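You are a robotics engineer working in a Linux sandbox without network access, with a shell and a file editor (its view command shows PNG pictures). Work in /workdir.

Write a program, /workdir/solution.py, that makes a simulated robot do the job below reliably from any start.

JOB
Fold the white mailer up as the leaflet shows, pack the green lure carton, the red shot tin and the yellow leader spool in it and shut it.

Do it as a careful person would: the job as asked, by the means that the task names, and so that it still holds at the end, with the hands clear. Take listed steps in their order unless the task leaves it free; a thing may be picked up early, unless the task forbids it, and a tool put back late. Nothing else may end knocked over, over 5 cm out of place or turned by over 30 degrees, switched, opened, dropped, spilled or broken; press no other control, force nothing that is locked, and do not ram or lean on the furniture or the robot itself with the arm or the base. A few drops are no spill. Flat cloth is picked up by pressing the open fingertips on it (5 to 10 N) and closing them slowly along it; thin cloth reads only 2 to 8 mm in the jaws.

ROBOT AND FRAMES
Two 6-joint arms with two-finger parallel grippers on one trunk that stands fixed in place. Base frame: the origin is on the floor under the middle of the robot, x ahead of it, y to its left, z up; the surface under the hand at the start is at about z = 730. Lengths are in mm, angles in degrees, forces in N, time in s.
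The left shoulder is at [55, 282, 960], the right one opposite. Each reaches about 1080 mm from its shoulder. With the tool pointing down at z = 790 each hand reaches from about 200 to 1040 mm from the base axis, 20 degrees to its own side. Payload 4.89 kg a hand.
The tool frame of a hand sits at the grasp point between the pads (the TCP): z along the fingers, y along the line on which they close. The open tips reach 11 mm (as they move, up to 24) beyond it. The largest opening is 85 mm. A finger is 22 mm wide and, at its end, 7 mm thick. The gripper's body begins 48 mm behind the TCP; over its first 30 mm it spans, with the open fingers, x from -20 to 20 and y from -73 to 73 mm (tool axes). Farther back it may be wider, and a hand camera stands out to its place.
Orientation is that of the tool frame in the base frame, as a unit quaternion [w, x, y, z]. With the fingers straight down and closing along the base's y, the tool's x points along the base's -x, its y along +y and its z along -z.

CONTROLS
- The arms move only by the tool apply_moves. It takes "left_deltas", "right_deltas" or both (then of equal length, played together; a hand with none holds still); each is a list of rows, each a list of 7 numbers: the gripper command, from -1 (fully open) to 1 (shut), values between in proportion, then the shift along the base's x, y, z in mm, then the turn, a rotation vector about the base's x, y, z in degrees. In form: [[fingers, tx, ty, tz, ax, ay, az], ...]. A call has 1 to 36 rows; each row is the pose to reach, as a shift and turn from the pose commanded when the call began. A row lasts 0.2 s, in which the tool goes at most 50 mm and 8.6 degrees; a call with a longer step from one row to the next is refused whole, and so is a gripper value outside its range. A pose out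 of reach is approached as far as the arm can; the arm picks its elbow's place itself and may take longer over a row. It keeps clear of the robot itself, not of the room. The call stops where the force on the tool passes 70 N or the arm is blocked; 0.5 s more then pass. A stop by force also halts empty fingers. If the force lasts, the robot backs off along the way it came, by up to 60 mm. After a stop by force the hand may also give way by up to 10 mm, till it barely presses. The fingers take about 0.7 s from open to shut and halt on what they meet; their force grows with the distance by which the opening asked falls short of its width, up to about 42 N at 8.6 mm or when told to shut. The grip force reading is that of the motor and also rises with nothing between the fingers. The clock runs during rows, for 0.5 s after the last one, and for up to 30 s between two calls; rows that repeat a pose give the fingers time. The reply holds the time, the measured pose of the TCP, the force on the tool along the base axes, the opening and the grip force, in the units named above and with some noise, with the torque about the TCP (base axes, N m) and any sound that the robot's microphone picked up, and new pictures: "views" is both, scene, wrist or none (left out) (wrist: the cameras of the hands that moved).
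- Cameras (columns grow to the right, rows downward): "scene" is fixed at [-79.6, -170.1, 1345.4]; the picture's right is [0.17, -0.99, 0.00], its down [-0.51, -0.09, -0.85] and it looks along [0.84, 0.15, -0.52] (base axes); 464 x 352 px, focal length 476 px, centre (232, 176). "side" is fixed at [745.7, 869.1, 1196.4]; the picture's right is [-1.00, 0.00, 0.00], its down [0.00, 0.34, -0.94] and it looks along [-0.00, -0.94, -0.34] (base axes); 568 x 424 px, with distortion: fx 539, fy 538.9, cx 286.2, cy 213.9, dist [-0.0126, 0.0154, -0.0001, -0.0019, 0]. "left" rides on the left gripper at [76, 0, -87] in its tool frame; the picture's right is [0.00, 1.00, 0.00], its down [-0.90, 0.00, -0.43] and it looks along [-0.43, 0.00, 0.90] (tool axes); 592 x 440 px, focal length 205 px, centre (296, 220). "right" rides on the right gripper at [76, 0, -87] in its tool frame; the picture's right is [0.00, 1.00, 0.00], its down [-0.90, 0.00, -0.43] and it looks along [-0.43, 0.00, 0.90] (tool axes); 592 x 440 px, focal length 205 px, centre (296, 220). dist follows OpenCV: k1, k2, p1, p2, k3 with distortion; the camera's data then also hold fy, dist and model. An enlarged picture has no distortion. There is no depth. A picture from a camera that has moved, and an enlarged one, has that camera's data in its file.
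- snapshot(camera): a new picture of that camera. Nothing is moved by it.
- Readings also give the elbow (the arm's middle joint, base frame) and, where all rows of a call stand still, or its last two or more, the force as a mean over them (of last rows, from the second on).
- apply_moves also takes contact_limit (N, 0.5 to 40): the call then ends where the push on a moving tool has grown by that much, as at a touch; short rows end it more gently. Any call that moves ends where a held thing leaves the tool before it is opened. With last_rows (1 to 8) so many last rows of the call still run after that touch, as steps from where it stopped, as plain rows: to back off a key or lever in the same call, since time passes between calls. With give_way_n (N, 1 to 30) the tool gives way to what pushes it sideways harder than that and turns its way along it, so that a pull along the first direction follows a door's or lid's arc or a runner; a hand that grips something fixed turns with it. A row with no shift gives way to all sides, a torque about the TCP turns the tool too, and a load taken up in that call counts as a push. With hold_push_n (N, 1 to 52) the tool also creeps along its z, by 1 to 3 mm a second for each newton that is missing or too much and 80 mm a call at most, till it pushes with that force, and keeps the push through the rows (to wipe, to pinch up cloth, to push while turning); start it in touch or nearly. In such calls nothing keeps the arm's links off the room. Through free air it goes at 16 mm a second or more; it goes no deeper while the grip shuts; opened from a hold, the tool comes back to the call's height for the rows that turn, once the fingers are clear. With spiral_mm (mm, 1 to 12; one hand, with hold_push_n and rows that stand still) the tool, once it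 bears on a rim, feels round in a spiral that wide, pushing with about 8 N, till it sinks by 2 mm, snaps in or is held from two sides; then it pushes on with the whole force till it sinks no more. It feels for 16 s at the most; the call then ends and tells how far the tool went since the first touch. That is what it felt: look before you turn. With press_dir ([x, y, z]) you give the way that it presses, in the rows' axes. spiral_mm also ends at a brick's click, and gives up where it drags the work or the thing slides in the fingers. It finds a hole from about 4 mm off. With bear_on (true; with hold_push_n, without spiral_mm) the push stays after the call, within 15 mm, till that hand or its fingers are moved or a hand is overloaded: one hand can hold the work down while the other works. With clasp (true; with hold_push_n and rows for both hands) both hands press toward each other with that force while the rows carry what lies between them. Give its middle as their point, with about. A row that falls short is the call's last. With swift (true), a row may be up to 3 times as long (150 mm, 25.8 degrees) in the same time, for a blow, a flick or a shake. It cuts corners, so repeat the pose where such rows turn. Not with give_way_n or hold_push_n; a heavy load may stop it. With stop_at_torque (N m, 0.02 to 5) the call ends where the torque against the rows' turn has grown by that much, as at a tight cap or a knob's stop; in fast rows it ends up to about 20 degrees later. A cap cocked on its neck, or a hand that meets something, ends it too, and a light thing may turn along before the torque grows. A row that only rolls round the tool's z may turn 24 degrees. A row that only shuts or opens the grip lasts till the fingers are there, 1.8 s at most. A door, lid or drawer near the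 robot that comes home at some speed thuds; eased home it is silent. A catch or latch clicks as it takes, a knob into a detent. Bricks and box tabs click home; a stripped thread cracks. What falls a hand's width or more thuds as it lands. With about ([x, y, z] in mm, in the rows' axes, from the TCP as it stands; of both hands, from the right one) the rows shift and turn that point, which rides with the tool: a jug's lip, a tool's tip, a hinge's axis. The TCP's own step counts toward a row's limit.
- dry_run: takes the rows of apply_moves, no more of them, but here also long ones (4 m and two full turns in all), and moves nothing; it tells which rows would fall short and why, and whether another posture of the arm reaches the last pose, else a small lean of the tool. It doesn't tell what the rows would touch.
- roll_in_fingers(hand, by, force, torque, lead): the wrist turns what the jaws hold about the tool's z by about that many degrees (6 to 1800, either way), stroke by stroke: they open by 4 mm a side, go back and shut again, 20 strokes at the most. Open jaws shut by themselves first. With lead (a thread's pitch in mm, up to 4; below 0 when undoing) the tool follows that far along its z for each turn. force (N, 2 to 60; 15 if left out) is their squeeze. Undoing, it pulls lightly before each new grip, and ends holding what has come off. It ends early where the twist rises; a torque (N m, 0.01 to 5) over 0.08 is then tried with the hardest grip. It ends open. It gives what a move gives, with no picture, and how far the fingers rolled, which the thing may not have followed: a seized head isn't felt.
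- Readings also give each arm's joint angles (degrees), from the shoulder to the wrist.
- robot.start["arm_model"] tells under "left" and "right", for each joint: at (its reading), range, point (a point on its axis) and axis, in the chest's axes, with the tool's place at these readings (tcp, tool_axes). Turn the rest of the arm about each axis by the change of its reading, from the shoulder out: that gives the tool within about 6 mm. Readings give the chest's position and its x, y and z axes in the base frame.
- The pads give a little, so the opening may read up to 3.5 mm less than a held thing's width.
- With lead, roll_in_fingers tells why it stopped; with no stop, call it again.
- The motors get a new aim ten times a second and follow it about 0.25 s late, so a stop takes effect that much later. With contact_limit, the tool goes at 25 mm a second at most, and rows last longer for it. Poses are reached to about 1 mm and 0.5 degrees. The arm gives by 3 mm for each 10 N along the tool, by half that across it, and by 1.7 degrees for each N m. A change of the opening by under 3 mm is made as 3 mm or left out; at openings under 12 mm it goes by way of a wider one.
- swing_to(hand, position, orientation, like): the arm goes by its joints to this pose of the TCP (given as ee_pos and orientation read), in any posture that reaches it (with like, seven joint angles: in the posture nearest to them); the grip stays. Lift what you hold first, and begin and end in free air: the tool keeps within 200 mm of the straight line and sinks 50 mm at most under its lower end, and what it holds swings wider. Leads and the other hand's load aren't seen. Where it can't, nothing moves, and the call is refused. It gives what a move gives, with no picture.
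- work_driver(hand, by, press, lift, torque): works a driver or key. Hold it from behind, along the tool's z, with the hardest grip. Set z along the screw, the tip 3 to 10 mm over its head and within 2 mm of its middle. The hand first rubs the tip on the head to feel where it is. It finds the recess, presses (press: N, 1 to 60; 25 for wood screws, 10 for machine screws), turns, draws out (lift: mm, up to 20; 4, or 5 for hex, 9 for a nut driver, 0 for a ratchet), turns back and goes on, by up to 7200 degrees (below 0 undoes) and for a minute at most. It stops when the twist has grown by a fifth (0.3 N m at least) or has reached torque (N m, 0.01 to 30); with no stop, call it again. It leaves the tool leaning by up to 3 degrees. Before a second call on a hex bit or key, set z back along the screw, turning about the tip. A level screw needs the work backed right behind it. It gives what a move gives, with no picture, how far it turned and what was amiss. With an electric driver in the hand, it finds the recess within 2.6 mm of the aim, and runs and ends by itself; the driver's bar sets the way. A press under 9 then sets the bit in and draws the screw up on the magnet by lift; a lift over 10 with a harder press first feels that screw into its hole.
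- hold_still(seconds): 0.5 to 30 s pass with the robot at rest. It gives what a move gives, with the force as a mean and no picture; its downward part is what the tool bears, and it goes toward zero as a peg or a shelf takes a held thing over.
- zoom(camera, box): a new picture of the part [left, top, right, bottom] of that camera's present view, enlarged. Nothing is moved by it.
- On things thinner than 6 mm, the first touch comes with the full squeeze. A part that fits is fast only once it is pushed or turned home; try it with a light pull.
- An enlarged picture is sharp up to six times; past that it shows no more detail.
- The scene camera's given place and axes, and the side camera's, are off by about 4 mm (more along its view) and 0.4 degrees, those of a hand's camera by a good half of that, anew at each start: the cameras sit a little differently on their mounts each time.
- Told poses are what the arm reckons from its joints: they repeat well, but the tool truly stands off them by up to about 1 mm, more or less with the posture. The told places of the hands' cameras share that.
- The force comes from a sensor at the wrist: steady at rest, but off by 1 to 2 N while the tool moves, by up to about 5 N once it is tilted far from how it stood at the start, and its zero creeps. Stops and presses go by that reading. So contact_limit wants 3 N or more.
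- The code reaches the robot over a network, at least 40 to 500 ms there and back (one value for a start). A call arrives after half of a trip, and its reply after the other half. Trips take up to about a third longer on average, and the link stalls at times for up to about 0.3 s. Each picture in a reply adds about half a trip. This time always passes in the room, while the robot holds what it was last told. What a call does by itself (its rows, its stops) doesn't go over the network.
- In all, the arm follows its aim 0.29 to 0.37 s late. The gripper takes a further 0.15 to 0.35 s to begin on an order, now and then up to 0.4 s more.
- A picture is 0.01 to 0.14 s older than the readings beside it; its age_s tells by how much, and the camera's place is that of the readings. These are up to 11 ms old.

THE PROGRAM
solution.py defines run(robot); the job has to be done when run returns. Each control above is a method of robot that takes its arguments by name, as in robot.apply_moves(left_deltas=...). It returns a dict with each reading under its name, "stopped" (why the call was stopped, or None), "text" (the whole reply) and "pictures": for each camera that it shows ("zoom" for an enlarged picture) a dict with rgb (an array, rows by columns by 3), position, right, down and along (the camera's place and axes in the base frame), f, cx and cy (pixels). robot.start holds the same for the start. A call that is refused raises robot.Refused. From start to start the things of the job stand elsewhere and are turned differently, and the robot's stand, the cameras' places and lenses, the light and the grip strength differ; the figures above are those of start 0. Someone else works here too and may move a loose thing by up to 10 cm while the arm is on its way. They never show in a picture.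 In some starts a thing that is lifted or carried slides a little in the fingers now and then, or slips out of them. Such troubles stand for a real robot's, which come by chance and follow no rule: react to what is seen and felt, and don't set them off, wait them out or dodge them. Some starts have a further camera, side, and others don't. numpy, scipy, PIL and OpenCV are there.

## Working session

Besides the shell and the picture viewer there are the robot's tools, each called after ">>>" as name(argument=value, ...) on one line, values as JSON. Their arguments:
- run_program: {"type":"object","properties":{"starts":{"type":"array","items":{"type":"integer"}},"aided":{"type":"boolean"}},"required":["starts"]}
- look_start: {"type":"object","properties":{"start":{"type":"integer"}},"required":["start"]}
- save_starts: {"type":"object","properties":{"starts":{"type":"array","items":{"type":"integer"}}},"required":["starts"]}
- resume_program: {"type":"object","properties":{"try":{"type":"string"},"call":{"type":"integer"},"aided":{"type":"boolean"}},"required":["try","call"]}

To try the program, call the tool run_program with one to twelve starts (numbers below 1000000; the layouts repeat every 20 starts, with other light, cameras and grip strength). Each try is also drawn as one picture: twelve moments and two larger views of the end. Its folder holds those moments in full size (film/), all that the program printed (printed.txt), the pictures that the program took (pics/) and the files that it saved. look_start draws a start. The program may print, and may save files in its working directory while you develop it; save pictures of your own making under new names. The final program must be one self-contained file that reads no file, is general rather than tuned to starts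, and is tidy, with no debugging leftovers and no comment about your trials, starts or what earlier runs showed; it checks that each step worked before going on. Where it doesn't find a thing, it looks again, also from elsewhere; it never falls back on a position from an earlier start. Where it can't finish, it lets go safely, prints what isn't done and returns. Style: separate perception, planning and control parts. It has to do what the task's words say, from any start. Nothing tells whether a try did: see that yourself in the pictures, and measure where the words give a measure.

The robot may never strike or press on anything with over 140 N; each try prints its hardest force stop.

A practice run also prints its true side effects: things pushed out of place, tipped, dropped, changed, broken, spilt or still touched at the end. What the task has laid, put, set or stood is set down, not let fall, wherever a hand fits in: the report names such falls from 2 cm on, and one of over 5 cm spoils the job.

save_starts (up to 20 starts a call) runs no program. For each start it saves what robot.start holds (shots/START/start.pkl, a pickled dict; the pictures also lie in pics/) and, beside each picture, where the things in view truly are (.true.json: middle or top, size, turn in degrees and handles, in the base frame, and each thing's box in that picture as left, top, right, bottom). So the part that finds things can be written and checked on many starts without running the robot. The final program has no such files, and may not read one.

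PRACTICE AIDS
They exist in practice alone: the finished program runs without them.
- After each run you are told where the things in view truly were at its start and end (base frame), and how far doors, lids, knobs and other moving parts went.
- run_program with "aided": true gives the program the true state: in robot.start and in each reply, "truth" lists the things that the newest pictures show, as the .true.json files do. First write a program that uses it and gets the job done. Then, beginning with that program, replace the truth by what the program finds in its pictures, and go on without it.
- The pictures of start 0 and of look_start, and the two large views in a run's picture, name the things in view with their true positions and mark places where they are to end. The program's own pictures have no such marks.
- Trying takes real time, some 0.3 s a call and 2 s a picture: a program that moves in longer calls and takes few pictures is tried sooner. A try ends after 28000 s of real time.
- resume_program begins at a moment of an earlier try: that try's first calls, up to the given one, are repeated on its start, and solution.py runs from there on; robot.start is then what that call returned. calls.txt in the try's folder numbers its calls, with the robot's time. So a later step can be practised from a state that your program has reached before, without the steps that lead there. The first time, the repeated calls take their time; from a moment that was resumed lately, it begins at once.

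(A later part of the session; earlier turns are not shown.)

```bash
cd /workdir && cat dev/lib.py dev/s1.py dev/s2.py dev/s3.py dev/e1.py
```

```text
import numpy as np, cv2, json
from scipy.spatial.transform import Rotation as Rot
from PIL import Image
np.set_printoptions(precision=1, suppress=True, linewidth=200)
def A(*a): return np.array(a,float)
def unit(v): v=np.asarray(v,float); return v/np.linalg.norm(v)
def rot(axis,deg): return Rot.from_rotvec(unit(axis)*np.radians(deg)).as_matrix()
def quat2R(q): return Rot.from_quat([q[1],q[2],q[3],q[0]]).as_matrix()
X,Y,Z=np.eye(3)
TIP=24.0
def tool(xdir,lean=0,toward=None):
    """fingers down, camera on side xdir; then body leans by `lean` deg toward horizontal direction `toward`"""
    x=unit(xdir); z=-Z; R=np.column_stack([x,np.cross(z,x),z])
    if lean: R=rot(np.cross(Z,toward),lean)@R
    return R
def hd(deg): return A(np.cos(np.radians(deg)),np.sin(np.radians(deg)),0)
class Abort(Exception): pass
class Rig:
    def __init__(s,robot):
        s.robot=robot; s.last=robot.start; s.cmd={}; s.grip={}; s.n=0; s.tiles=[]
        for h in ('left','right'):
            s.cmd[h]=s.meas_base(h); s.grip[h]=float(np.clip(1-2*robot.start[h+'_grip_width']/85,-1,1))
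            if s.grip[h]>0.9: s.grip[h]=1.
        s.o=np.zeros(3); s.F=np.eye(3)
    def set_frame(s,o,th): s.o=np.array([o[0],o[1],730.]); s.F=rot(Z,np.degrees(th))
    def meas_base(s,h): return np.array(s.last[h+'_ee_pos'],float),quat2R(s.last[h+'_orientation'])
    def to_local(s,pr): p,R=pr; return s.F.T@(p+R[:,2]*TIP-s.o), s.F.T@R
    def to_base(s,p,R): Rb=s.F@R; return s.F@p+s.o-Rb[:,2]*TIP,Rb
    def meas(s,h): return s.to_local(s.meas_base(h))
    def pose(s,h): return s.to_local(s.cmd[h])
    def force(s,h): return s.F.T@np.array(s.last[h+'_wrist_force'])
    def go(s,left=None,right=None,step=40,ang=8,**kw):
        """waypoints (tip, R, grip); None keeps the value. Both lists have equal length or one is missing."""
        ways={h:w for h,w in (('left',left),('right',right)) if w is not None}
        ways={h:([w] if isinstance(w,tuple) else list(w)) for h,w in ways.items()}
        n=max(len(w) for w in ways.values())
        cur={h:(*s.pose(h),s.grip[h]) for h in ways}; rows={h:[] for h in ways}
        for i in range(n):
            nxt={};k=1
            for h,w in ways.items():
                t=list(w[min(i,len(w)-1)]); t+= [None]*(3-len(t))
                t=[c if v is None else v for v,c in zip(t,cur[h])]; t[0]=np.array(t[0],float); nxt[h]=t
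                rv=Rot.from_matrix(t[1]@cur[h][1].T).as_rotvec()
                d=np.linalg.norm(t[0]-cur[h][0])+TIP*np.linalg.norm(rv)*.3
                k=max(k,int(np.ceil(d/step-1e-6)),int(np.ceil(np.degrees(np.linalg.norm(rv))/ang-1e-6)))
            for h,t in nxt.items():
                rv=Rot.from_matrix(t[1]@cur[h][1].T).as_rotvec()
                for j in range(1,k+1):
                    f=j/k
                    rows[h].append((*s.to_base(cur[h][0]+(t[0]-cur[h][0])*f,Rot.from_rotvec(rv*f).as_matrix()@cur[h][1]),t[2]))
                cur[h]=t
        N=len(next(iter(rows.values())))
        for a in range(0,N,36):
            args={}
            for h,r in rows.items():
                p0,R0=s.cmd[h]
                args[h+'_deltas']=[[float(g),*map(float,p-p0),*map(float,np.degrees(Rot.from_matrix(R@R0.T).as_rotvec()))] for p,R,g in r[a:a+36]]
            s.last=s.robot.apply_moves(**args,**kw); s.n+=1
            for h,r in rows.items():
                p,R,g=r[a:a+36][-1]; s.cmd[h]=(p,R); s.grip[h]=g
            if 'out of reach' in s.last['text'] or (s.last['stopped'] and 'contact_limit' not in kw):
                s.rep('ABORT'); raise Abort
            if s.last['stopped']:
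                for h in rows: s.cmd[h]=s.meas_base(h)
                return s.last['stopped']
    def bear(s,h,n=20,rows=5):
        s.last=s.robot.apply_moves(**{h+'_deltas':[[s.grip[h],0,0,0,0,0,0]]*rows},hold_push_n=n,bear_on=True,press_dir=[0,0,-1]); s.n+=1
        s.cmd[h]=s.meas_base(h)
    def extra(s): return [l.replace('the force on the tool changed by as much as was asked; the commanded pose now lies on the row\'s line, as far along as the tool got','TOUCH')[:400] for l in s.last['text'].split('\n') if not l.startswith(('left_','right_','chest','time','left joints','right joints','truth'))]
    def rep(s,tag,*hands):
        out=f'{tag} t={s.last["time_s"]}'
        for h in hands or ('left','right'):
            out+=f' | {h[0]} tip{s.meas(h)[0]} err{s.meas(h)[0]-s.pose(h)[0]} F{s.force(h)} w{s.last[h+"_grip_width"]}'
        print(out,*s.extra())
    def project(s,c,P):
        d=s.F@P+s.o-c['position']; z=d@c['along']
        return c['cx']+c['f']*(d@c['right'])/z, c['cy']+c['f']*(d@c['down'])/z, z
    def shot(s,tag,P=(0,0,40),r=170,cams=('scene','side')):
        for cam in cams:
            c=s.cams[cam]; u,v,z=s.project(c,A(*P)); h,w=c['shape'][:2]
            hw=r*c['f']/z; hh=hw*h/w
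            u=min(max(u,hw),w-hw); v=min(max(v,hh),h-hh)
            rep=s.robot.zoom(camera=cam,box=[int(u-hw),int(v-hh),int(u+hw),int(v+hh)]); s.n+=1
            s.tile(tag,rep['pictures']['zoom']['rgb'])
            s.note(rep)
        s.angles(tag)
    def tile(s,tag,rgb):
        im=cv2.resize(np.array(rgb),(464,352),interpolation=cv2.INTER_AREA)
        cv2.putText(im,tag,(4,18),0,.6,(0,0,0),4); cv2.putText(im,tag,(4,18),0,.6,(0,255,255),1)
        s.tiles.append(im); k=min(len(s.tiles),s.cols); t=s.tiles+[np.zeros_like(im)]*(-len(s.tiles)%k)
        Image.fromarray(np.vstack([np.hstack(t[i:i+k]) for i in range(0,len(t),k)])).save('sheet.jpg',quality=88)
    cols=4
    def note(s,rep):
        if not hasattr(s,'truth'): s.truth={}
        for t in rep.get('truth',[]): s.truth[t['name']]=(t,s.n)
    def angles(s,tag):
        o=[]
        for n,(t,k) in sorted(s.truth.items()):
            if s.n-k>2: continue
            if 'now' in t and abs(t['now'])>0.5: o.append(''.join(w[0] for w in n.split()[2:]).upper()+('id' if n.endswith('lid') else '')+f'={t["now"]:.0f}')
            if n=='white mailer': o.append(f"M{s.F.T@(np.array(t['centre'])-s.o)} yaw{(t['yaw']-np.degrees(np.arctan2(s.F[1,0],s.F[0,0]))+180)%360-180:.0f} tilt{t['tilt']}")
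        print('   ',tag,' '.join(o))
def frame_from_truth(things):
    loc={'white mailer':(0,0),'white mailer lid':(0,174.5),'white mailer back wall':(0,88.2),'white mailer front wall':(0,-88),'white mailer tuck flap':(0,257.3),'white mailer right outer wall':(125,0),'white mailer left outer wall':(-125,0),'white mailer right inner wall':(194.2,0),'white mailer left inner wall':(-194.2,0),'white mailer right wall top':(160,0),'white mailer left wall top':(-160,0),'white mailer right back ear':(115,86.6),'white mailer left back ear':(-115,86.6),'white mailer right lid wing':(105.3,174.8),'white mailer left lid wing':(-105.3,174.8)}
    d={t['name']:t for t in things}
    P=np.array([loc[n] for n in loc if n in d]);B=np.array([d[n]['centre'][:2] for n in loc if n in d])
    a=P-P.mean(0);b=B-B.mean(0)
    th=np.arctan2((a[:,0]*b[:,1]-a[:,1]*b[:,0]).sum(),(a*b).sum())
    R=np.array([[np.cos(th),-np.sin(th)],[np.sin(th),np.cos(th)]])
    return B.mean(0)-R@P.mean(0),th
def make(robot,start):
    s=Rig(robot); d=STARTS[start]; s.set_frame(d['o'],d['th'])
    s.cams={k:{kk:(np.array(vv) if isinstance(vv,list) else vv) for kk,vv in v.items()} for k,v in d['cams'].items()}
    s.note(robot.start)
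    return s
def half_open(w): return w/2
def gcmd(w): return float(np.clip(1-2*w/85.,-1,1))
import pickle, base64
class Counting:
    "dev: counts calls and stores the rig's state before each one (= state after the previous)"
    def __init__(s,robot,n0=0): s._r=robot; s.k=n0; s.rig=None; s.states={}
    def keep(s):
        g=s.rig
        if g is not None:
            s.states[s.k]=dict(cmd={h:(p.tolist(),R.tolist()) for h,(p,R) in g.cmd.items()},grip=dict(g.grip),o=g.o.tolist(),F=g.F.tolist())
            json.dump(s.states,open('states.json','w'))
    def __getattr__(s,n):
        v=getattr(s._r,n)
        if n in ('start','Refused'): return v
        def f(**kw):
            s.keep(); s.k+=1; return v(**kw)
        return f
def begin(robot,start=6):
    st=globals().get('STATE'); c=Counting(robot,st['k'] if st else 0); s=make(c,start); c.rig=s
    if st:
        s.cmd={h:(np.array(p),np.array(R)) for h,(p,R) in st['cmd'].items()}; s.grip=st['grip']; s.o=np.array(st['o']); s.F=np.array(st['F']); s.truth={}
    return s

def run(robot):
    s=begin(robot)
    try: main(s)
    except Abort: s.shot('abort',(0,0,60),220)
def reach(w): return 24.4-57.15*(1-np.sqrt(1-((w/2-5.6)/57.15)**2))
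def pad_edge(R,w,toward):
    "offset from the closed-tip point to the inner edge of the fingertip on side `toward`"
    return R[:,2]*(reach(w)-TIP)+R[:,1]*np.sign(R[:,1]@toward)*w/2
def lean(xdir,lx=0,ly=0):
    a=np.hypot(lx,ly); return tool(xdir,a,A(lx,ly,0)) if a else tool(xdir)
def cs(a): return np.cos(np.radians(a)),np.sin(np.radians(a))
HY=56.4; HX=93.2; MID=1.5
def swing(P,H,u,a): return H+rot(np.cross(u,Z),a)@(P-H)
def on_face(H,u,r,a,off=1.5):
    c,s_=cs(a); return H+r*(u*c+Z*s_)+off*(u*s_-Z*c)
def relocate(s,cam='side',show=True):
    rep=s.robot.snapshot(camera=cam); s.n+=1; s.note(rep); s.last=rep if 'left_ee_pos' in rep else s.last
    truth_frame(s)
    if show: s.angles('loc')
def truth_frame(s):
    T={n:t for n,(t,k) in s.truth.items() if s.n-k<=2}
    loc={'white mailer back wall':(0,HY),'white mailer front wall':(0,-HY),'white mailer right outer wall':(HX,0),'white mailer left outer wall':(-HX,0)}
    P=[];B=[]
    if 'white mailer' in T: P=[(0,0)];B=[T['white mailer']['centre'][:2]]
    for n,p in loc.items():
        if n in T: P.append(p); B.append(T[n]['pivot'][:2])
    for side,sg in (('right',1),('left',-1)):
        o=T.get(f'white mailer {side} outer wall')
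        if o and abs(o['now'])<3:
            for n,x in (('inner wall',194.2),('wall top',159.7)):
                t=T.get(f'white mailer {side} {n}')
                if t: P.append((sg*x,0)); B.append(t['centre'][:2])
    if len(P)<2: print('   no frame'); return
    P=np.array(P,float);B=np.array(B,float);a=P-P.mean(0);b=B-B.mean(0)
    th=np.arctan2((a[:,0]*b[:,1]-a[:,1]*b[:,0]).sum(),(a*b).sum())
    R=np.array([[np.cos(th),-np.sin(th)],[np.sin(th),np.cos(th)]]); o=B.mean(0)-R@P.mean(0)
    print('   moved',(s.F.T@(np.r_[o,730]-s.o))[:2],round(float((np.degrees(th-np.arctan2(s.F[1,0],s.F[0,0]))+180)%360-180),1),end='')
    s.set_frame(o,th)
def ang(s,n): return s.truth['white mailer '+n][0]['now']
def let_go(s,h,z=90):
    p,R=s.pose(h); s.go(**{h:[(p+Z*25,),(p+Z*z,),(p+Z*z,)]},step=45); s.cmd[h]=s.meas_base(h)
def resume(robot,start=6):
    s=make(robot,start); s.truth={}; relocate(s); return s
def press(s,h,p,R,z=90,n=30):
    s.go(**{h:[(A(p[0],p[1],z),R,1),(A(p[0],p[1],9),)]},step=45); s.bear(h,n,5)
def peel_path(H,u,edge,nrm,pre,angles):
    return [swing(edge-nrm*d+Z*MID,H,u,a)-Z*(MID+1)*cs(a)[0]+u*0 for a,d in zip(angles,pre)]
def front_lift(s):
    w=60; H=A(-25,-HY,MID); u=-Y; E=A(-25,-119.4,0)
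    R=tool(-X,5,u); d=pad_edge(R,w,u)
    s.go(left=(E+u*6+Z*90-d,R,gcmd(w)),right=(A(50,30,90),lean(X,25,15),1),step=45)
    s.go(left=(E+u*6+Z*6-d,),right=(A(50,30,9),),step=30); s.bear('right',35,5)
    s.go(left=[(E+u*5-Z-d,),(E+u*2-Z-d,)]+[(p-d,) for p in peel_path(H,u,E,u,[6]*6,[0,0,3,6,10,15])],step=4)
    s.go(left=[(p-d,) for p in peel_path(H,u,E,u,[6]*7,[22,32,45,58,70,80,90])],step=12)
    s.rep('90','left')
    edge=lambda a,dz=10: on_face(H,u,63,a)-Z*dz
    R0=tool(-X); d0=pad_edge(R0,w,u)
    s.go(left=[(p-d,) for p in (on_face(H,u,63,70),on_face(H,u,68,50),on_face(H,u,76,36),on_face(H,u,76,22),edge(42,12))]+[(edge(62,20)-d0,R0),(A(-25,-HY,30),)],step=16)
    s.go(left=[(A(-25,-HY,30),None,1)]*4)
    s.rep('pinch','left')
def floor_swing(s,top=115):
    let_go(s,'right',30)
    s.go(right=[(A(60,106,30),lean(X,28,26)),(A(60,106,10),)],step=30); s.bear('right',30,5)
    def pose(b,shift=A(0,0,0)):
        l=0.22*b; c,s_=cs(b); cl,sl=cs(l)
        return A(-25,HY-2*HY*c+28.5*sl,MID+2*HY*s_+28.5*cl)+shift,lean(-X,0,l)
    s.go(left=[pose(b) for b in np.linspace(0,top,12)[1:]]+[pose(top)],step=25)
    s.rep('top'); s.shot('top',(30,50,100),200,('scene',))
    s.go(left=[pose(b) for b in np.linspace(top,56,5)[1:]],step=30)
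    let_go(s,'right',30); s.go(right=[(A(190,110,90),),(A(200,120,230),tool(X))],step=45)
    sh=A(25,-15,0); H=A(-25,-HY,MID)+sh
    s.go(left=[pose(b,sh*(1-b/56)) for b in np.linspace(56,0,6)[1:]]+[(on_face(H,-Y,28.5,68,0),lean(-X,0,-22))],step=25); s.rep('down','left')
    s.go(left=[(None,None,gcmd(36))]*3+[(s.pose('left')[0]-Y*8,None,gcmd(60))]*2+[(s.pose('left')[0]-Y*35+Z*70,)],step=30)
def back_fold(s):
    H=A(30,HY,MID); u=Y
    R=tool(X); a0=ang(s,'back wall')-6
    s.go(left=(A(-148,-5,100),lean(-X,-25,0),1),right=(on_face(H,u,200,a0,0)+Y*50+Z*60+X*100,R,1),step=45)
    s.go(left=(A(-148,-5,10),),right=(on_face(H,u,200,a0,0)+Y*45,),step=45); s.bear('left',40,5)
    s.go(right=[(on_face(H,u,r,a,o),lean(X,0,l)) for r,a,o,l in ((195,65,22,0),(180,80,22,8),(160,92,15,18),(130,96,10,28),(90,98,7,30),(52,100,7,30))],step=25)
    s.rep('100','right'); s.shot('100',(0,0,100),200,('side',))
    s.go(right=[(on_face(H,u,r,a,o),lean(X,0,l)) for r,a,o,l in ((51,115,6,24),(51,130,5,18),(51,142,4,14),(51,153,3,12),(51,163,3,10),(51,168,3,10))],step=15)
    s.rep('168','right'); s.shot('168',(0,-30,40),200)
    s.go(right=[(on_face(H,u,r,a,o),lean(X,0,l)) for r,a,o,l in ((51,150,4,14),(51,125,6,22),(52,100,8,30),(55,78,22,30))]+[(A(30,130,150),),(A(60,130,260),R)],step=35)
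def fingerpts():
    o=[(0,6.5),(7,6.5),(7,13),(40,13),(48,30),(80,60),(100,60)]; P=[]
    for (s0,y0),(s1,y1) in zip(o,o[1:]):
        for f in np.linspace(0,1,int(np.hypot(s1-s0,y1-y0))+2):
            s_=s0+(s1-s0)*f; y=y0+(y1-y0)*f; x=11 if s_<=40 else 19.5
            P+=[(a*x,b*y,-s_) for a in (-1,1) for b in (-1,1)]
    return np.array(P)
FP=fingerpts()
def touch(H,d,n,r,R,L=1e3,smax=100,gap=1.5):
    "tip position: at r along d from H, off along n so that the finger just touches the panel (length L)"
    P=FP[-FP[:,2]<=smax]@R.T; P=P[r+P@d<=L]
    return H+d*r+n*(gap+(-P@n).max())
PX=-30; PL=15
def held(s,lift=0,fwd=0,x=None,l=None):
    x=PX if x is None else x; l=PL if l is None else l
    R=rot(X,fwd)@lean(np.sign(x)*X,np.sign(x)*l,0); return A(x,-HY,MID+lift)+rot(X,fwd)@A(0,0,28.5),R
def front_lift(s):
    w=60; H=A(PX,-HY,MID); u=-Y; E=A(PX,-119.4,0)
    R=tool(-X,5,u); d=pad_edge(R,w,u)
    s.go(left=(E+u*6+Z*90-d,R,gcmd(w)),right=(A(50,30,90),lean(X,25,15),1),step=45)
    s.go(left=(E+u*6+Z*6-d,),right=(A(50,30,9),),step=30); s.bear('right',35,5)
    s.go(left=[(E+u*5-Z-d,),(E+u*2-Z-d,)]+[(p-d,) for p in peel_path(H,u,E,u,[6]*6,[0,0,3,6,10,15])],step=4)
    s.go(left=[(p-d,) for p in peel_path(H,u,E,u,[6]*7,[22,32,45,58,70,80,90])],step=12)
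    edge=lambda a,dz=10: on_face(H,u,63,a)-Z*dz
    p0,R0=held(s); d0=pad_edge(R0,w,u)
    s.go(left=[(p-d,) for p in (on_face(H,u,63,70),on_face(H,u,68,50),on_face(H,u,76,36),on_face(H,u,76,22),edge(42,12))]+[(edge(62,20)-d0,R0),(p0,)],step=16)
    s.go(left=[(p0,None,1)]*4)
    s.rep('pinch','left')

def shift_frame(s,d,yaw=0): s.set_frame(s.o+s.F@A(d[0],d[1],0),np.arctan2(s.F[1,0],s.F[0,0])+np.radians(yaw))
def floor_swing(s,top=98,sh=(0,-35)):
    let_go(s,'right',30)
    s.go(right=[(A(60,106,30),lean(X,28,22)),(A(60,106,10),)],step=30); s.bear('right',30,5)
    def pose(b,f=0):
        c,s_=cs(b); p,R=held(s,fwd=-0.1*b)
        return p+A(0,2*HY*(1-c),2*HY*s_)+A(*sh,0)*f,R
    s.go(left=[pose(b) for b in np.linspace(0,top,11)[1:]]+[pose(top)]+[pose(b) for b in np.linspace(top,45,5)[1:]],step=30)
    let_go(s,'right',30); s.go(right=[(A(190,110,90),lean(X,15,0)),(A(200,120,200),tool(X))],step=45)
    s.go(left=[pose(b,1-b/45) for b in np.linspace(45,0,5)[1:]],step=25); shift_frame(s,sh); s.rep('down','left')
def back_fold(s):
    H=A(35,HY,MID); u=Y
    def edge(a,l,out=0):
        R=lean(X,0,l); return on_face(H,u,226+out,a,0)+R[:,2]*26+R@A(0,np.sign(R[:,1]@Y)*11,0),R,1
    def face(r,a,l):
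        R=lean(X,0,l); c,s_=cs(a); return touch(H,A(0,c,s_),A(0,s_,-c),r,R,L=229),R,1
    p=edge(33,0,14)[0]
    s.go(right=[(p+Z*50+X*100,tool(X),1),(p+X*60,),(p,)],left=held(s,fwd=25),step=45)
    s.go(right=[edge(37,0),edge(46,0),edge(56,8),edge(66,18),face(170,72,30),face(130,80,38),face(85,88,42),face(52,94,42)],step=22)
    s.rep('94'); s.shot('94',(0,0,100),200,('scene',))
    s.go(right=[(on_face(H,u,r,a,o),lean(X,0,l)) for r,a,o,l in ((51,115,6,42),(51,130,5,42),(51,142,4,42),(51,150,4,42))],step=15)
    s.rep('150'); s.shot('150',(0,0,70),200,('scene',))
    s.go(left=held(s,fwd=-3),right=[(on_face(H,u,51,156,4),lean(X,0,44))],step=15,ang=5)
    s.rep('156'); s.shot('156',(0,0,70),200)
    s.go(left=held(s),right=[(on_face(H,u,r,a,o),lean(X,0,l)) for r,a,o,l in ((51,140,4,46),(51,120,6,50),(52,100,8,54),(46,80,12,56))]+[(A(100,100,30),lean(X,20,54)),(A(165,100,30),lean(X,30,35)),(A(165,100,30),lean(X,27,-15))],step=35)
def ear(s,h,sg,e,top=155,tag=None):
    def wp(a,lx,ly,r=34,z=20,gap=1.5):
        c,s_=cs(a); R=lean(sg*X,sg*lx,ly); H=A(sg*90,e*(HY+(.14*z if e>0 else 0)),z)
        return touch(H,A(sg*c,-e*s_,0),A(sg*s_,e*c,0),r,R,L=51,smax=24 if a<40 else 38,gap=gap),R,1
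    if e>0:
        way=[wp(-24,27,-15,48,25,6),wp(0,27,-15,46,24),wp(30,25,-15,42,22),wp(60,20,-14,38),wp(90,14,-12),wp(120,8,-12,z=18),wp(140,5,-12,z=17),wp(top,5,-12,z=17)]
        s.go(**{h:[(way[0][0]+sg*X*35+Z*5,*way[0][1:])]},step=45)
        back=[wp(130,8,-12),wp(100,12,-12),wp(72,16,-12)]
    else:
        way=[wp(-15,5,0,38,28,6)]+[wp(a,5,0,z=28) for a in (0,30,60,90,120,140,top)]
        s.go(**{h:[(way[0][0]+Z*65,*way[0][1:])]},step=45)
        back=[wp(a,5,0,z=28) for a in (130,100,72)]
    s.go(**{h:way},step=22); s.rep('ear',h)
    if tag: s.shot(tag,(sg*50,0,40),150,('scene',))
    s.go(**{h:back+[(back[-1][0]+A(sg*25,0,70),)]},step=30)
def rolled(pose,sg,rho,x0=HX):
    H=A(-sg*x0,0,MID); Rr=rot(Y,-sg*rho); return H+Rr@(pose[0]-H),Rr@pose[1]
def side(s,h,sg,hold,shots=True):
    "hold(fwd) -> pose of the other hand"
    o='left' if h=='right' else 'right'; u=sg*X
    H=A(sg*HX,0,MID); B=A(0,HY,MID)
    def pitched(P,f): return B+rot(X,-f)@(P-B)
    def holder(f,fwd):
        p,R=hold(fwd); F=A(0,-HY,MID); return p+pitched(F,f)-F,R
    def edge(f,a,r=103):
        R=lean(-Y,0,-45); return pitched(on_face(H-Y*52,u,r,a),f)+R[:,2]*22+R[:,0]*11+u*10,R,1
    def face(a,l,y,r=108):
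        R=lean(-Y,0,-l); c,s_=cs(a); return touch(H+Y*y,u*c+Z*s_,u*s_-Z*c,r,R,L=130,smax=30),R,1
    def bend(b,l,y,r=42):
        R=lean(-Y,0,-l); c,s_=cs(b); c2,s2=cs(b/2)
        return touch(A(sg*(HX-6.7*s2),y,64.6+6.7*c2),-u*s_+Z*c,u*c+Z*s_,r,R,L=61,smax=30),R,1
    p,R,_=edge(33,0)
    s.go(**{h:[(A(sg*190,-70,130),R,1),(p-Y*35+Z*10,),(p-Y*35-Z*9,),(p-Z*9,)],o:[hold(0),holder(33,0)]},step=40)
    if shots: s.shot('lift',(sg*150,0,40),150,('scene',))
    K=((31,3),(25,12),(17,24),(8,37),(0,50))
    s.go(**{h:[edge(*k) for k in K],o:[holder(k[0],22-k[0]*2/3) for k in K]},step=16)
    s.rep('50')
    if shots: s.shot('50',(sg*120,0,50),150,('scene',))
    s.go(**{h:[edge(0,64,112),face(78,40,-38,102),face(92,32,-30),bend(25,24,-22)]},step=18)
    s.rep('up'); 
    if shots: s.shot('up',(sg*80,0,60),150,('scene',))
    s.go(**{h:[bend(45,16,-14),bend(62,8,-6),bend(78,0,0,40)],o:[hold(8),hold(0),hold(0)]},step=15)
    s.rep('over')
    if shots: s.shot('over',(sg*80,0,60),150,('scene',))
    R=lean(-Y,0,0); z0=s.pose(h)[0][2]
    def jaw(xi,z,w): return A(sg*xi,0,z)-pad_edge(R,w,-u),R,gcmd(w)
    s.go(**{h:[jaw(49,z0,w) for w in (8,16,24,32,40,48,56,62,66,66)]+[jaw(50,56,66)]},step=12)
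    s.rep('open')
    if shots: s.shot('open',(sg*80,0,60),150,('scene',))
    s.go(**{h:[jaw(*k) for k in ((50,55,60),(50,54,53),(50,52,46),(51,45,45),(52,38,43.5),(56,32,39.5),(60,27,35.5),(66,24,29.5),(72,22,23.5),(72,22,23.5))]},step=12)
    s.rep('down')
    if shots: s.shot('down',(sg*80,0,60),150,('scene',))
    s.go(**{h:[jaw(78,21,17.5),jaw(84,21,11.5)]+[(A(sg*90,0,21),R,1)]*3})
    s.rep('shut')
def main(s):
    H=A(25,HY,MID); u=Y
    W=lambda r,a,o,l:(on_face(H,u,r,a,o),lean(X,0,l))
    s.go(right=[W(55,115,6,42),W(56,130,5,40),W(56,142,4,36),W(56,152,4,34)],step=15)
    for a in (152,160,168,176):
        s.go(right=[W(56,a,4,34)]*3,step=15); s.rep(str(a),'right'); s.shot(str(a),(0,0,70),200,('scene',))
        if np.linalg.norm(s.force('right'))>42: break
    s.go(left=held(s,fwd=3),ang=5); s.go(left=held(s,fwd=25))
    def rel():
        s.go(right=[W(*k) for k in ((56,140,4,38),(55,120,6,44),(52,100,8,50),(46,80,14,58),(46,80,14,58))],step=25); s.shot('rel',(0,0,70),200,('scene',))
    rel()
    s.go(right=[W(52,100,8,50),W(55,115,6,42),W(56,130,5,40),W(56,142,4,36),W(56,152,4,34),W(56,a,4,34)],step=15); s.robot.hold_still(seconds=8); s.rep('dwell','right'); s.shot('dwell',(0,0,70),200,('scene',))
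    rel(); s.robot.hold_still(seconds=8); s.shot('later',(0,0,70),200,('scene',))
```

>>> resume_program(try="022_start6", call=17, aided=true)

```text
start 6: the program ran to its end; ended at 93 s after 20 calls; force stops 0; side effects: order box front is still touched; picture: runs/028_start6/film.png
truly, at the start (base frame, mm): white mailer middle [536.0, -49.0, 731.0], turned -147.0 degrees; green lure carton middle [803.0, 215.0, 738.0], turned -46.0 degrees; white mailer inside top [538.0, -52.0, 733.0], turned -147.0 degrees; red shot tin middle [685.0, 237.0, 738.0], turned -153.0 degrees; yellow leader spool middle [613.0, 178.0, 738.0], turned 153.0 degrees; white mailer lid middle [631.0, -195.0, 731.0], turned to -0.0 degrees (shut 90.0, open 0.0); white mailer right lid wing middle [543.0, -253.0, 731.0], turned to 0.0 degrees (shut 90.0, open 0.0); white mailer back wall middle [584.0, -123.0, 731.0], turned to -0.0 degrees (shut 90.0, open 0.0); white mailer right back ear middle [487.0, -184.0, 731.0], turned to 0.0 degrees (shut 90.0, open 0.0); white mailer tuck flap middle [677.0, -265.0, 731.0], turned to -0.0 degrees (shut 90.0, open 0.0); white mailer left lid wing middle [720.0, -138.0, 731.0], turned to 0.0 degrees (shut 90.0, open 0.0); white mailer right outer wall middle [431.0, -117.0, 731.0], turned to -0.0 degrees (shut 90.0, open 0.0); white mailer left back ear middle [680.0, -59.0, 731.0], turned to 0.0 degrees (shut 90.0, open 0.0); white mailer right wall top middle [402.0, -136.0, 731.0], turned to 0.0 degrees (shut 90.0, open 0.0); white mailer right inner wall middle [374.0, -155.0, 731.0], turned to 0.0 degrees (shut 90.0, open 0.0); white mailer left outer wall middle [641.0, 19.0, 731.0], turned to -0.0 degrees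 (shut 90.0, open 0.0)
truly, at the end (base frame, mm): white mailer middle [519.0, -19.0, 731.0], turned -147.0 degrees; green lure carton middle [803.0, 215.0, 738.0], turned -46.0 degrees; white mailer inside top [521.0, -23.0, 733.0], turned -147.0 degrees; red shot tin middle [685.0, 237.0, 738.0], turned -153.0 degrees; yellow leader spool middle [613.0, 178.0, 738.0], turned 153.0 degrees; white mailer front wall middle [481.0, 39.0, 760.0], turned to 64.7 degrees (shut 90.0, open 0.0); white mailer back wall middle [548.0, -65.0, 763.0], turned to 93.5 degrees (shut 90.0, open 0.0); white mailer lid middle [563.0, -88.0, 841.0], turned to -34.5 degrees (shut 90.0, open 0.0); white mailer left front ear middle [578.0, 101.0, 759.0], turned to -0.0 degrees (shut 90.0, open 0.0); white mailer right back ear middle [468.0, -139.0, 763.0], turned to -45.2 degrees (shut 90.0, open 0.0); white mailer right lid wing middle [474.0, -145.0, 842.0], turned to 0.9 degrees (shut 90.0, open 0.0); white mailer left outer wall middle [624.0, 48.0, 732.0], turned to 0.1 degrees (shut 90.0, open 0.0); white mailer tuck flap middle [586.0, -123.0, 912.0], turned to 0.3 degrees (shut 90.0, open 0.0); white mailer left back ear middle [648.0, -22.0, 763.0], turned to -45.2 degrees (shut 90.0, open 0.0); white mailer left lid wing middle [651.0, -31.0, 842.0], turned to 0.1 degrees (shut 90.0, open 0.0); white mailer right outer wall middle [414.0, -87.0, 732.0], turned to 0.0 degrees (shut 90.0, open 0.0)
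truly, parts that move: white mailer lid turns from 90 (shut) to 0 (open) degrees: -0 at the start, -75.1 to 25.9 on the way, -34.5 at the end; white mailer right lid wing turns from 90 (shut) to 0 (open) degrees: 0 at the start, 0 to 0.9 on the way, 0.9 at the end; white mailer back wall turns from 90 (shut) to 0 (open) degrees: -0 at the start, -0 to 162.8 on the way, 93.5 at the end; white mailer right back ear turns from 90 (shut) to 0 (open) degrees: 0 at the start, -78.8 to 1 on the way, -45.2 at the end; white mailer tuck flap turns from 90 (shut) to 0 (open) degrees: -0 at the start, -0 to 1 on the way, 0.3 at the end; white mailer left lid wing turns from 90 (shut) to 0 (open) degrees: 0 at the start, 0 to 0.1 on the way, 0.1 at the end; white mailer right outer wall turns from 90 (shut) to 0 (open) degrees: -0 at the start, -0 to 0.6 on the way, 0 at the end; white mailer left back ear turns from 90 (shut) to 0 (open) degrees: 0 at the start, -78.8 to 0.1 on the way, -45.2 at the end
152 t=51.2 | r tip[24.9 12.2 35. ] err[-0.1  3.4  3.7] F[2.9 9.4 8.5] w0.0
    152 M[-1.3 -2.2  1. ] yaw-1 tilt0 BW=143 FW=65 Lid=-23 RBE=-14 RLW=1 TF=1
160 t=53.6 | r tip[25.1 10.2 31.7] err[0.1 5.1 7.3] F[ 5.9 11.9 20. ] w0.0
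    160 M[-1.3 -2.2  1. ] yaw-1 tilt0 BW=147 FW=65 Lid=-30 RBE=-23 RLW=1 TF=1
168 t=56.2 | r tip[25.   7.8 28.2] err[-0.   5.3 11.1] F[ 8.8 12.9 29.4] w0.0
    168 M[-1.3 -2.2  1. ] yaw-1 tilt0 BW=152 FW=65 Lid=-36 RBE=-37 RLW=1 TF=1
176 t=58.6 | r tip[24.7  4.3 20.8] err[-0.3  3.5 11.4] F[ 8.2  6.9 31.2] w0.0
    176 M[-2.2 -1.7  1. ] yaw-1 tilt0 BW=162 FW=65 LBE=-73 Lid=-50 RBE=-73 RLW=1
    rel M[-1.9  0.5  2. ] yaw-0 tilt0 BW=92 FW=65 LBE=-43 Lid=-34 RBE=-43 RLW=1
dwell t=69.8 | r tip[24.6  4.9 22.7] err[-0.4  4.1 13.3] F[ 8.8  8.5 36.8] w0.0
    dwell M[-1.1 -0.   1. ] yaw-0 tilt0 BW=163 FW=65 LBE=-79 Lid=-51 RBE=-79 RLW=1
    rel M[-1.9  0.5  2. ] yaw-0 tilt0 BW=94 FW=65 LBE=-45 Lid=-34 RBE=-45 RLW=1
    later M[-1.9  0.5  2. ] yaw-0 tilt0 BW=94 FW=65 LBE=-45 Lid=-34 RBE=-45 RLW=1
```

View /workdir/start0/pics/000_side.png

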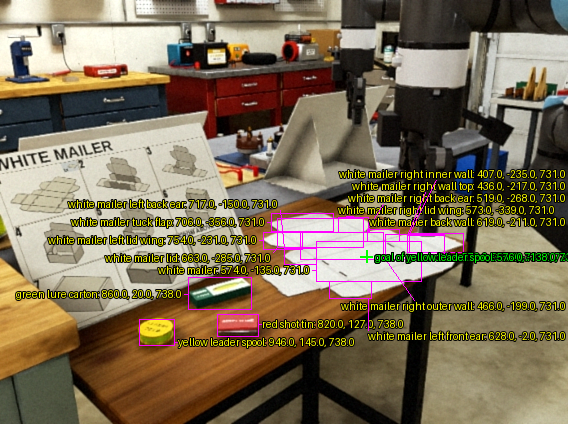

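View /workdir/tmp/leaf.jpg

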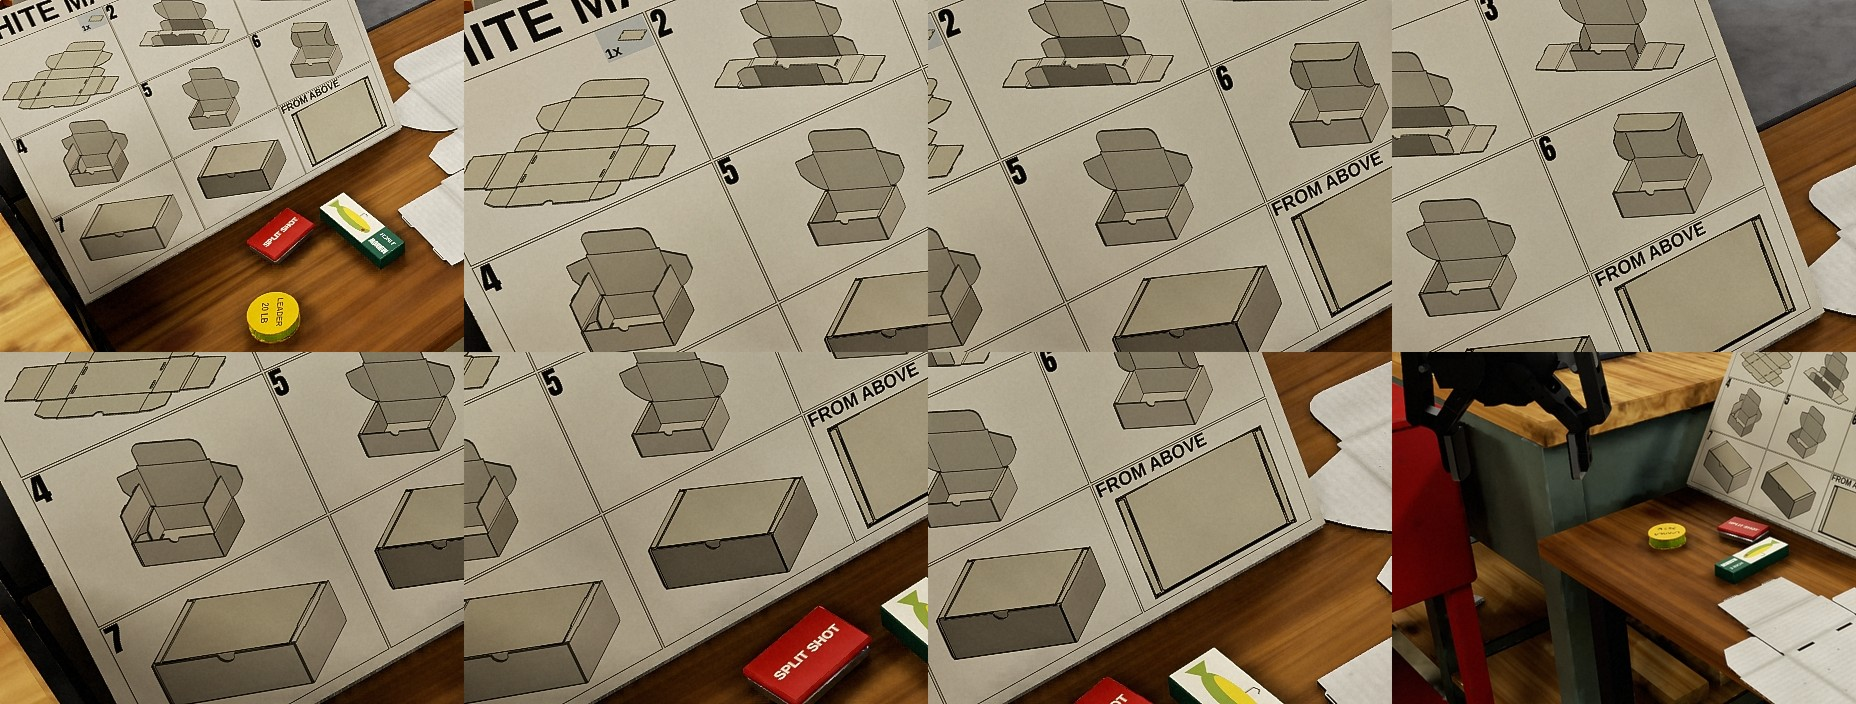

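View /workdir/runs/028_start6/sheet.jpg

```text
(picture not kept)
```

```bash
cd /workdir && cat runs/028_start6/calls.txt | cut -c1-150; cat dev/model.py; cat tmp/lay.py; python3 tmp/lay.py
```

```text
1 4.8 s apply_moves
2 6.5 s apply_moves
3 8.7 s apply_moves
4 12.2 s apply_moves
5 15.4 s apply_moves
6 19.1 s apply_moves
7 21.8 s apply_moves
8 23.6 s apply_moves
9 25.5 s apply_moves
10 27.6 s apply_moves
11 31.8 s apply_moves
12 33.5 s apply_moves
13 36.1 s apply_moves
14 38.6 s apply_moves
15 41.4 s apply_moves
16 46.1 s apply_moves
17 46.7 s zoom
18 49.3 s apply_moves
19 51.2 s apply_moves
20 51.7 s zoom
21 53.6 s apply_moves
22 54.2 s zoom
23 56.2 s apply_moves
24 56.6 s zoom
25 58.6 s apply_moves
26 59.2 s zoom
27 61.5 s apply_moves
28 63.3 s apply_moves
29 65.8 s apply_moves
30 66.3 s zoom
31 69.8 s apply_moves
32 78.8 s hold_still
33 79.3 s zoom
34 82.1 s apply_moves
35 82.8 s zoom
36 92.0 s hold_still
37 92.5 s zoom
def card_panels():
    HY,HX=56.4,93.2
    arc=lambda cx,cy,r,a0,a1,n=5:[(cx+r*np.cos(a),cy+r*np.sin(a)) for a in np.radians(np.linspace(a0,a1,n))]
    P={'floor':(None,None,None,[(-HX,-HY),(HX,-HY),(HX,HY),(-HX,HY)]),
       'front':('floor',(0,-HY),(0,-1),[(90,-HY),(-90,-HY),(-90,-119.4)]+arc(0,-119.4,10.5,180,0)+[(90,-119.4)]),
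       'back':('floor',(0,HY),(0,1),[(-90,HY),(90,HY),(90,119.4),(-90,119.4)]),
       'lid':('back',(0,119.4),(0,1),[(-82,119.4),(82,119.4),(82,229),(-82,229)]),
       'tuck':('lid',(0,229),(0,1),[(-77,229),(77,229)]+arc(55,263.5,22,0,90)+arc(-55,263.5,22,90,180))}
    for n,g in (('L',-1),('R',1)):
        m=lambda pts,e=1:[(g*x,e*y) for x,y in pts][::g*e]
        ear=[(90,58.9),(141,58.9),(141,102.4),(117,115.4),(90,116.9)]
        P['fear'+n]=('front',(g*90,0),(g,0),m(ear,-1)); P['bear'+n]=('back',(g*90,0),(g,0),m(ear))
        P['wing'+n]=('lid',(g*82,0),(g,0),m([(82,122),(135,168),(135,204),(82,222)]))
        P['outer'+n]=('floor',(g*HX,0),(g,0),m([(HX,-57.5),(156.3,-57.5),(156.3,57.5),(HX,57.5)]))
        P['top'+n]=('outer'+n,(g*156.3,0),(g,0),m([(156.3,-55),(163,-55),(163,55),(156.3,55)]))
        P['inner'+n]=('top'+n,(g*163,0),(g,0),m([(163,-53.5),(223.5,-50.5),(223.5,50.5),(163,53.5)]))
    return P
PANELS=card_panels()
def placements(angles):
    T={}
    for n,(par,h,u,_) in PANELS.items():
        if par is None: T[n]=(np.eye(3),np.zeros(3)); continue
        R=rot(np.cross(A(*u,0),Z),angles.get(n,0)); H=A(*h,1.5); Rp,tp=T[par]
        T[n]=(Rp@R,Rp@(H-R@H)+tp)
    return T
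def _samples(poly):
    poly=np.array(poly,float); lo,hi=poly.min(0),poly.max(0)
    G=np.mgrid[lo[0]:hi[0]:4,lo[1]:hi[1]:4].reshape(2,-1).T
    G=G[[cv2.pointPolygonTest(poly.astype(np.float32),(float(x),float(y)),False)>0 for x,y in G]]
    E=np.vstack([np.linspace(a,b,int(np.linalg.norm(b-a)/2)+2) for a,b in zip(poly,np.roll(poly,-1,0))])
    S=np.vstack([G.reshape(-1,2),E]); return np.c_[S,np.full(len(S),1.5)]
SAMPLES={n:_samples(p[3]) for n,p in PANELS.items()}
def hand_dist(P,tip,R,w=0,smin=0):
    Q=(P-tip)@R; s=-Q[:,2]; x=Q[:,0]; y=abs(Q[:,1]); s0=max(TIP-reach(w),smin)
    def box(sa,sb,hx,ya,yb): 
        d=np.stack([np.maximum(sa-s,s-sb),abs(x)-hx,np.maximum(ya-y,y-yb)]); return np.linalg.norm(np.maximum(d,0),axis=0)+np.minimum(d.max(0),0)
    e=TIP-reach(w); lo=w/2 if w>4 else -99
    D=[box(s0,e+40,11,lo,w/2+6.5),box(max(e+7,s0),e+42,11,lo,w/2+13)]
    for sa in range(44,80,4): D.append(box(sa+e*.3,100,19.5,lo*(80-sa)/40 if w>4 else -99,min(np.interp(sa+2,[40,48,80],[13,30,60])+w/2,np.interp(w,[0,42,85],[60,65,73]))))
    D.append(box(72,100,19.5,-99,45)); D.append(np.maximum(np.hypot(x,y)-42,100-s)); D.append(np.linalg.norm(np.maximum(np.stack([abs(x-72)-26,y-22,abs(s-122)-24]),0),axis=0))
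    return np.min(D,0)
def clear(angles,tip,R,w=0,lim=12,smin=0):
    T=placements(angles); o={}
    for n,S in SAMPLES.items():
        d=hand_dist(S@T[n][0].T+T[n][1],tip,R,w,smin).min()-1.5
        if d<lim: o[n]=round(float(d))
    return o
import sys; sys.path.insert(0,'tmp'); from common import *
import pickle
np.set_printoptions(precision=0,suppress=True,linewidth=200)
for i in range(20):
    T=all_truth(i); o,th=frame_from_truth(T); R=np.array([[np.cos(th),-np.sin(th)],[np.sin(th),np.cos(th)]])
    L=lambda p:R.T@(np.array(p[:2])-o); d={t['name']:t for t in T}
    st=pickle.load(open(f'shots/{i}/start.pkl','rb')); c=st['chest position']
    lb,rb=L([60,420]),L([60,-420]); lf=d.get('leaflet')
    it=lambda n:(np.r_[L(d[n]['centre']),(d[n]['yaw']-np.degrees(th)+90)%180-90] if n in d else None)
    print(i,o,round(np.degrees(th)),'L',lb,round(np.hypot(*lb)),'R',rb,round(np.hypot(*rb)),'leaf',it('leaflet'),'C',it('green lure carton'),'T',it('red shot tin'),'S',L(d['yellow leader spool']['centre']),'side' in st['pictures'])
0 [ 574. -135.] -149 L [ 156. -740.] 756 R [587. -19.] 587 leaf None C [-325.   14.    1.] T [-346.  -99.  -29.] S [-463.  -49.] True
1 [ 588. -100.] -142 L [  96. -734.] 741 R [613. -72.] 617 leaf None C [-301.  -49.  -86.] T [-396.  -97.   78.] S [-534.  -99.] True
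2 [ 551. -189.] -144 L [  37. -782.] 783 R [ 532. -104.] 542 leaf None C [-482.  -27.   71.] T [-358.  -76.  -30.] S [-295.   25.] True
3 [ 522. -180.] -141 L [ -12. -757.] 757 R [ 511. -100.] 521 leaf None C [-302.   45.   71.] T [-447.   15.   37.] S [-332.  -81.] True
4 [ 490. -194.] -138 L [ -87. -744.] 749 R [ 472. -117.] 486 leaf [-308.  376.    3.] C [-262.  -97.  -49.] T [-427.  -28.  -13.] S [-460. -148.] True
5 [672. -99.] -139 L [ 128. -792.] 802 R [ 674. -154.] 691 leaf None C [-277.   44.  -83.] T [-352.   88.   16.] S [-411.   -2.] True
6 [536. -49.] -147 L [ 143. -653.] 668 R [601.  51.] 604 leaf None C [-368.  -76.  -79.] T [-281. -159.   -6.] S [-188. -148.] True
7 [ 621. -210.] -138 L [  -5. -844.] 844 R [ 557. -220.] 599 leaf None C [-328.  -71.   70.] T [-483.  -94.  -79.] S [-223. -143.] True
8 [ 605. -201.] -134 L [ -61. -824.] 826 R [ 538. -236.] 588 leaf None C [-515.  -23.  -47.] T [-366.    2.   32.] S [-316.  -84.] True
9 [ 524. -110.] -129 L [-120. -694.] 704 R [ 533. -166.] 558 leaf None C [-384.   39.  -27.] T [-536.   39.   40.] S [-329.  143.] True
10 [ 560. -176.] -148 L [ 104. -771.] 778 R [553. -61.] 556 leaf None C [-207. -137.  -56.] T [-420.  -71.  -20.] S [-395. -166.] True
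11 [ 608. -209.] -155 L [ 229. -802.] 834 R [585. -42.] 587 leaf None C [-245. -131.   55.] T [-372. -208.   79.] S [-428. -125.] True
12 [ 458. -162.] -127 L [-224. -669.] 705 R [ 446. -162.] 474 leaf None C [-343.   40.  -69.] T [-284.  151.  -89.] S [-404.  165.] True
13 [610. -49.] -146 L [ 188. -698.] 723 R [663.  -5.] 663 leaf None C [-318.   57.    7.] T [-465. -100.   22.] S [-359.  -63.] True
14 [ 618. -161.] -134 L [ -24. -805.] 805 R [ 576. -216.] 615 leaf None C [-274.   -5.  -73.] T [-362.  -34.  -82.] S [-444.  -70.] True
15 [ 605. -158.] -128 L [-113. -786.] 794 R [ 544. -264.] 605 leaf None C [-321.   17.   10.] T [-460.  115.   36.] S [-446.  -27.] True
16 [ 498. -184.] -158 L [ 177. -725.] 746 R [495.  53.] 497 leaf None C [-180. -143.   27.] T [-316. -180.   74.] S [-300.  -36.] True
17 [ 523. -174.] -132 L [-136. -740.] 753 R [ 492. -182.] 524 leaf None C [-285.  110.   77.] T [-398.   91.  -59.] S [-446.    8.] True
18 [362. 234.] -104 L [-108. -338.] 355 R [ 708. -137.] 721 leaf None C [-316. -121.  -87.] T [-390.  -23.   59.] S [-393. -144.] True
19 [ 545. -108.] -129 L [-110. -708.] 717 R [ 547. -184.] 577 leaf None C [-315.   65.  -54.] T [-473.   28.   81.] S [-398.  -48.] True
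```

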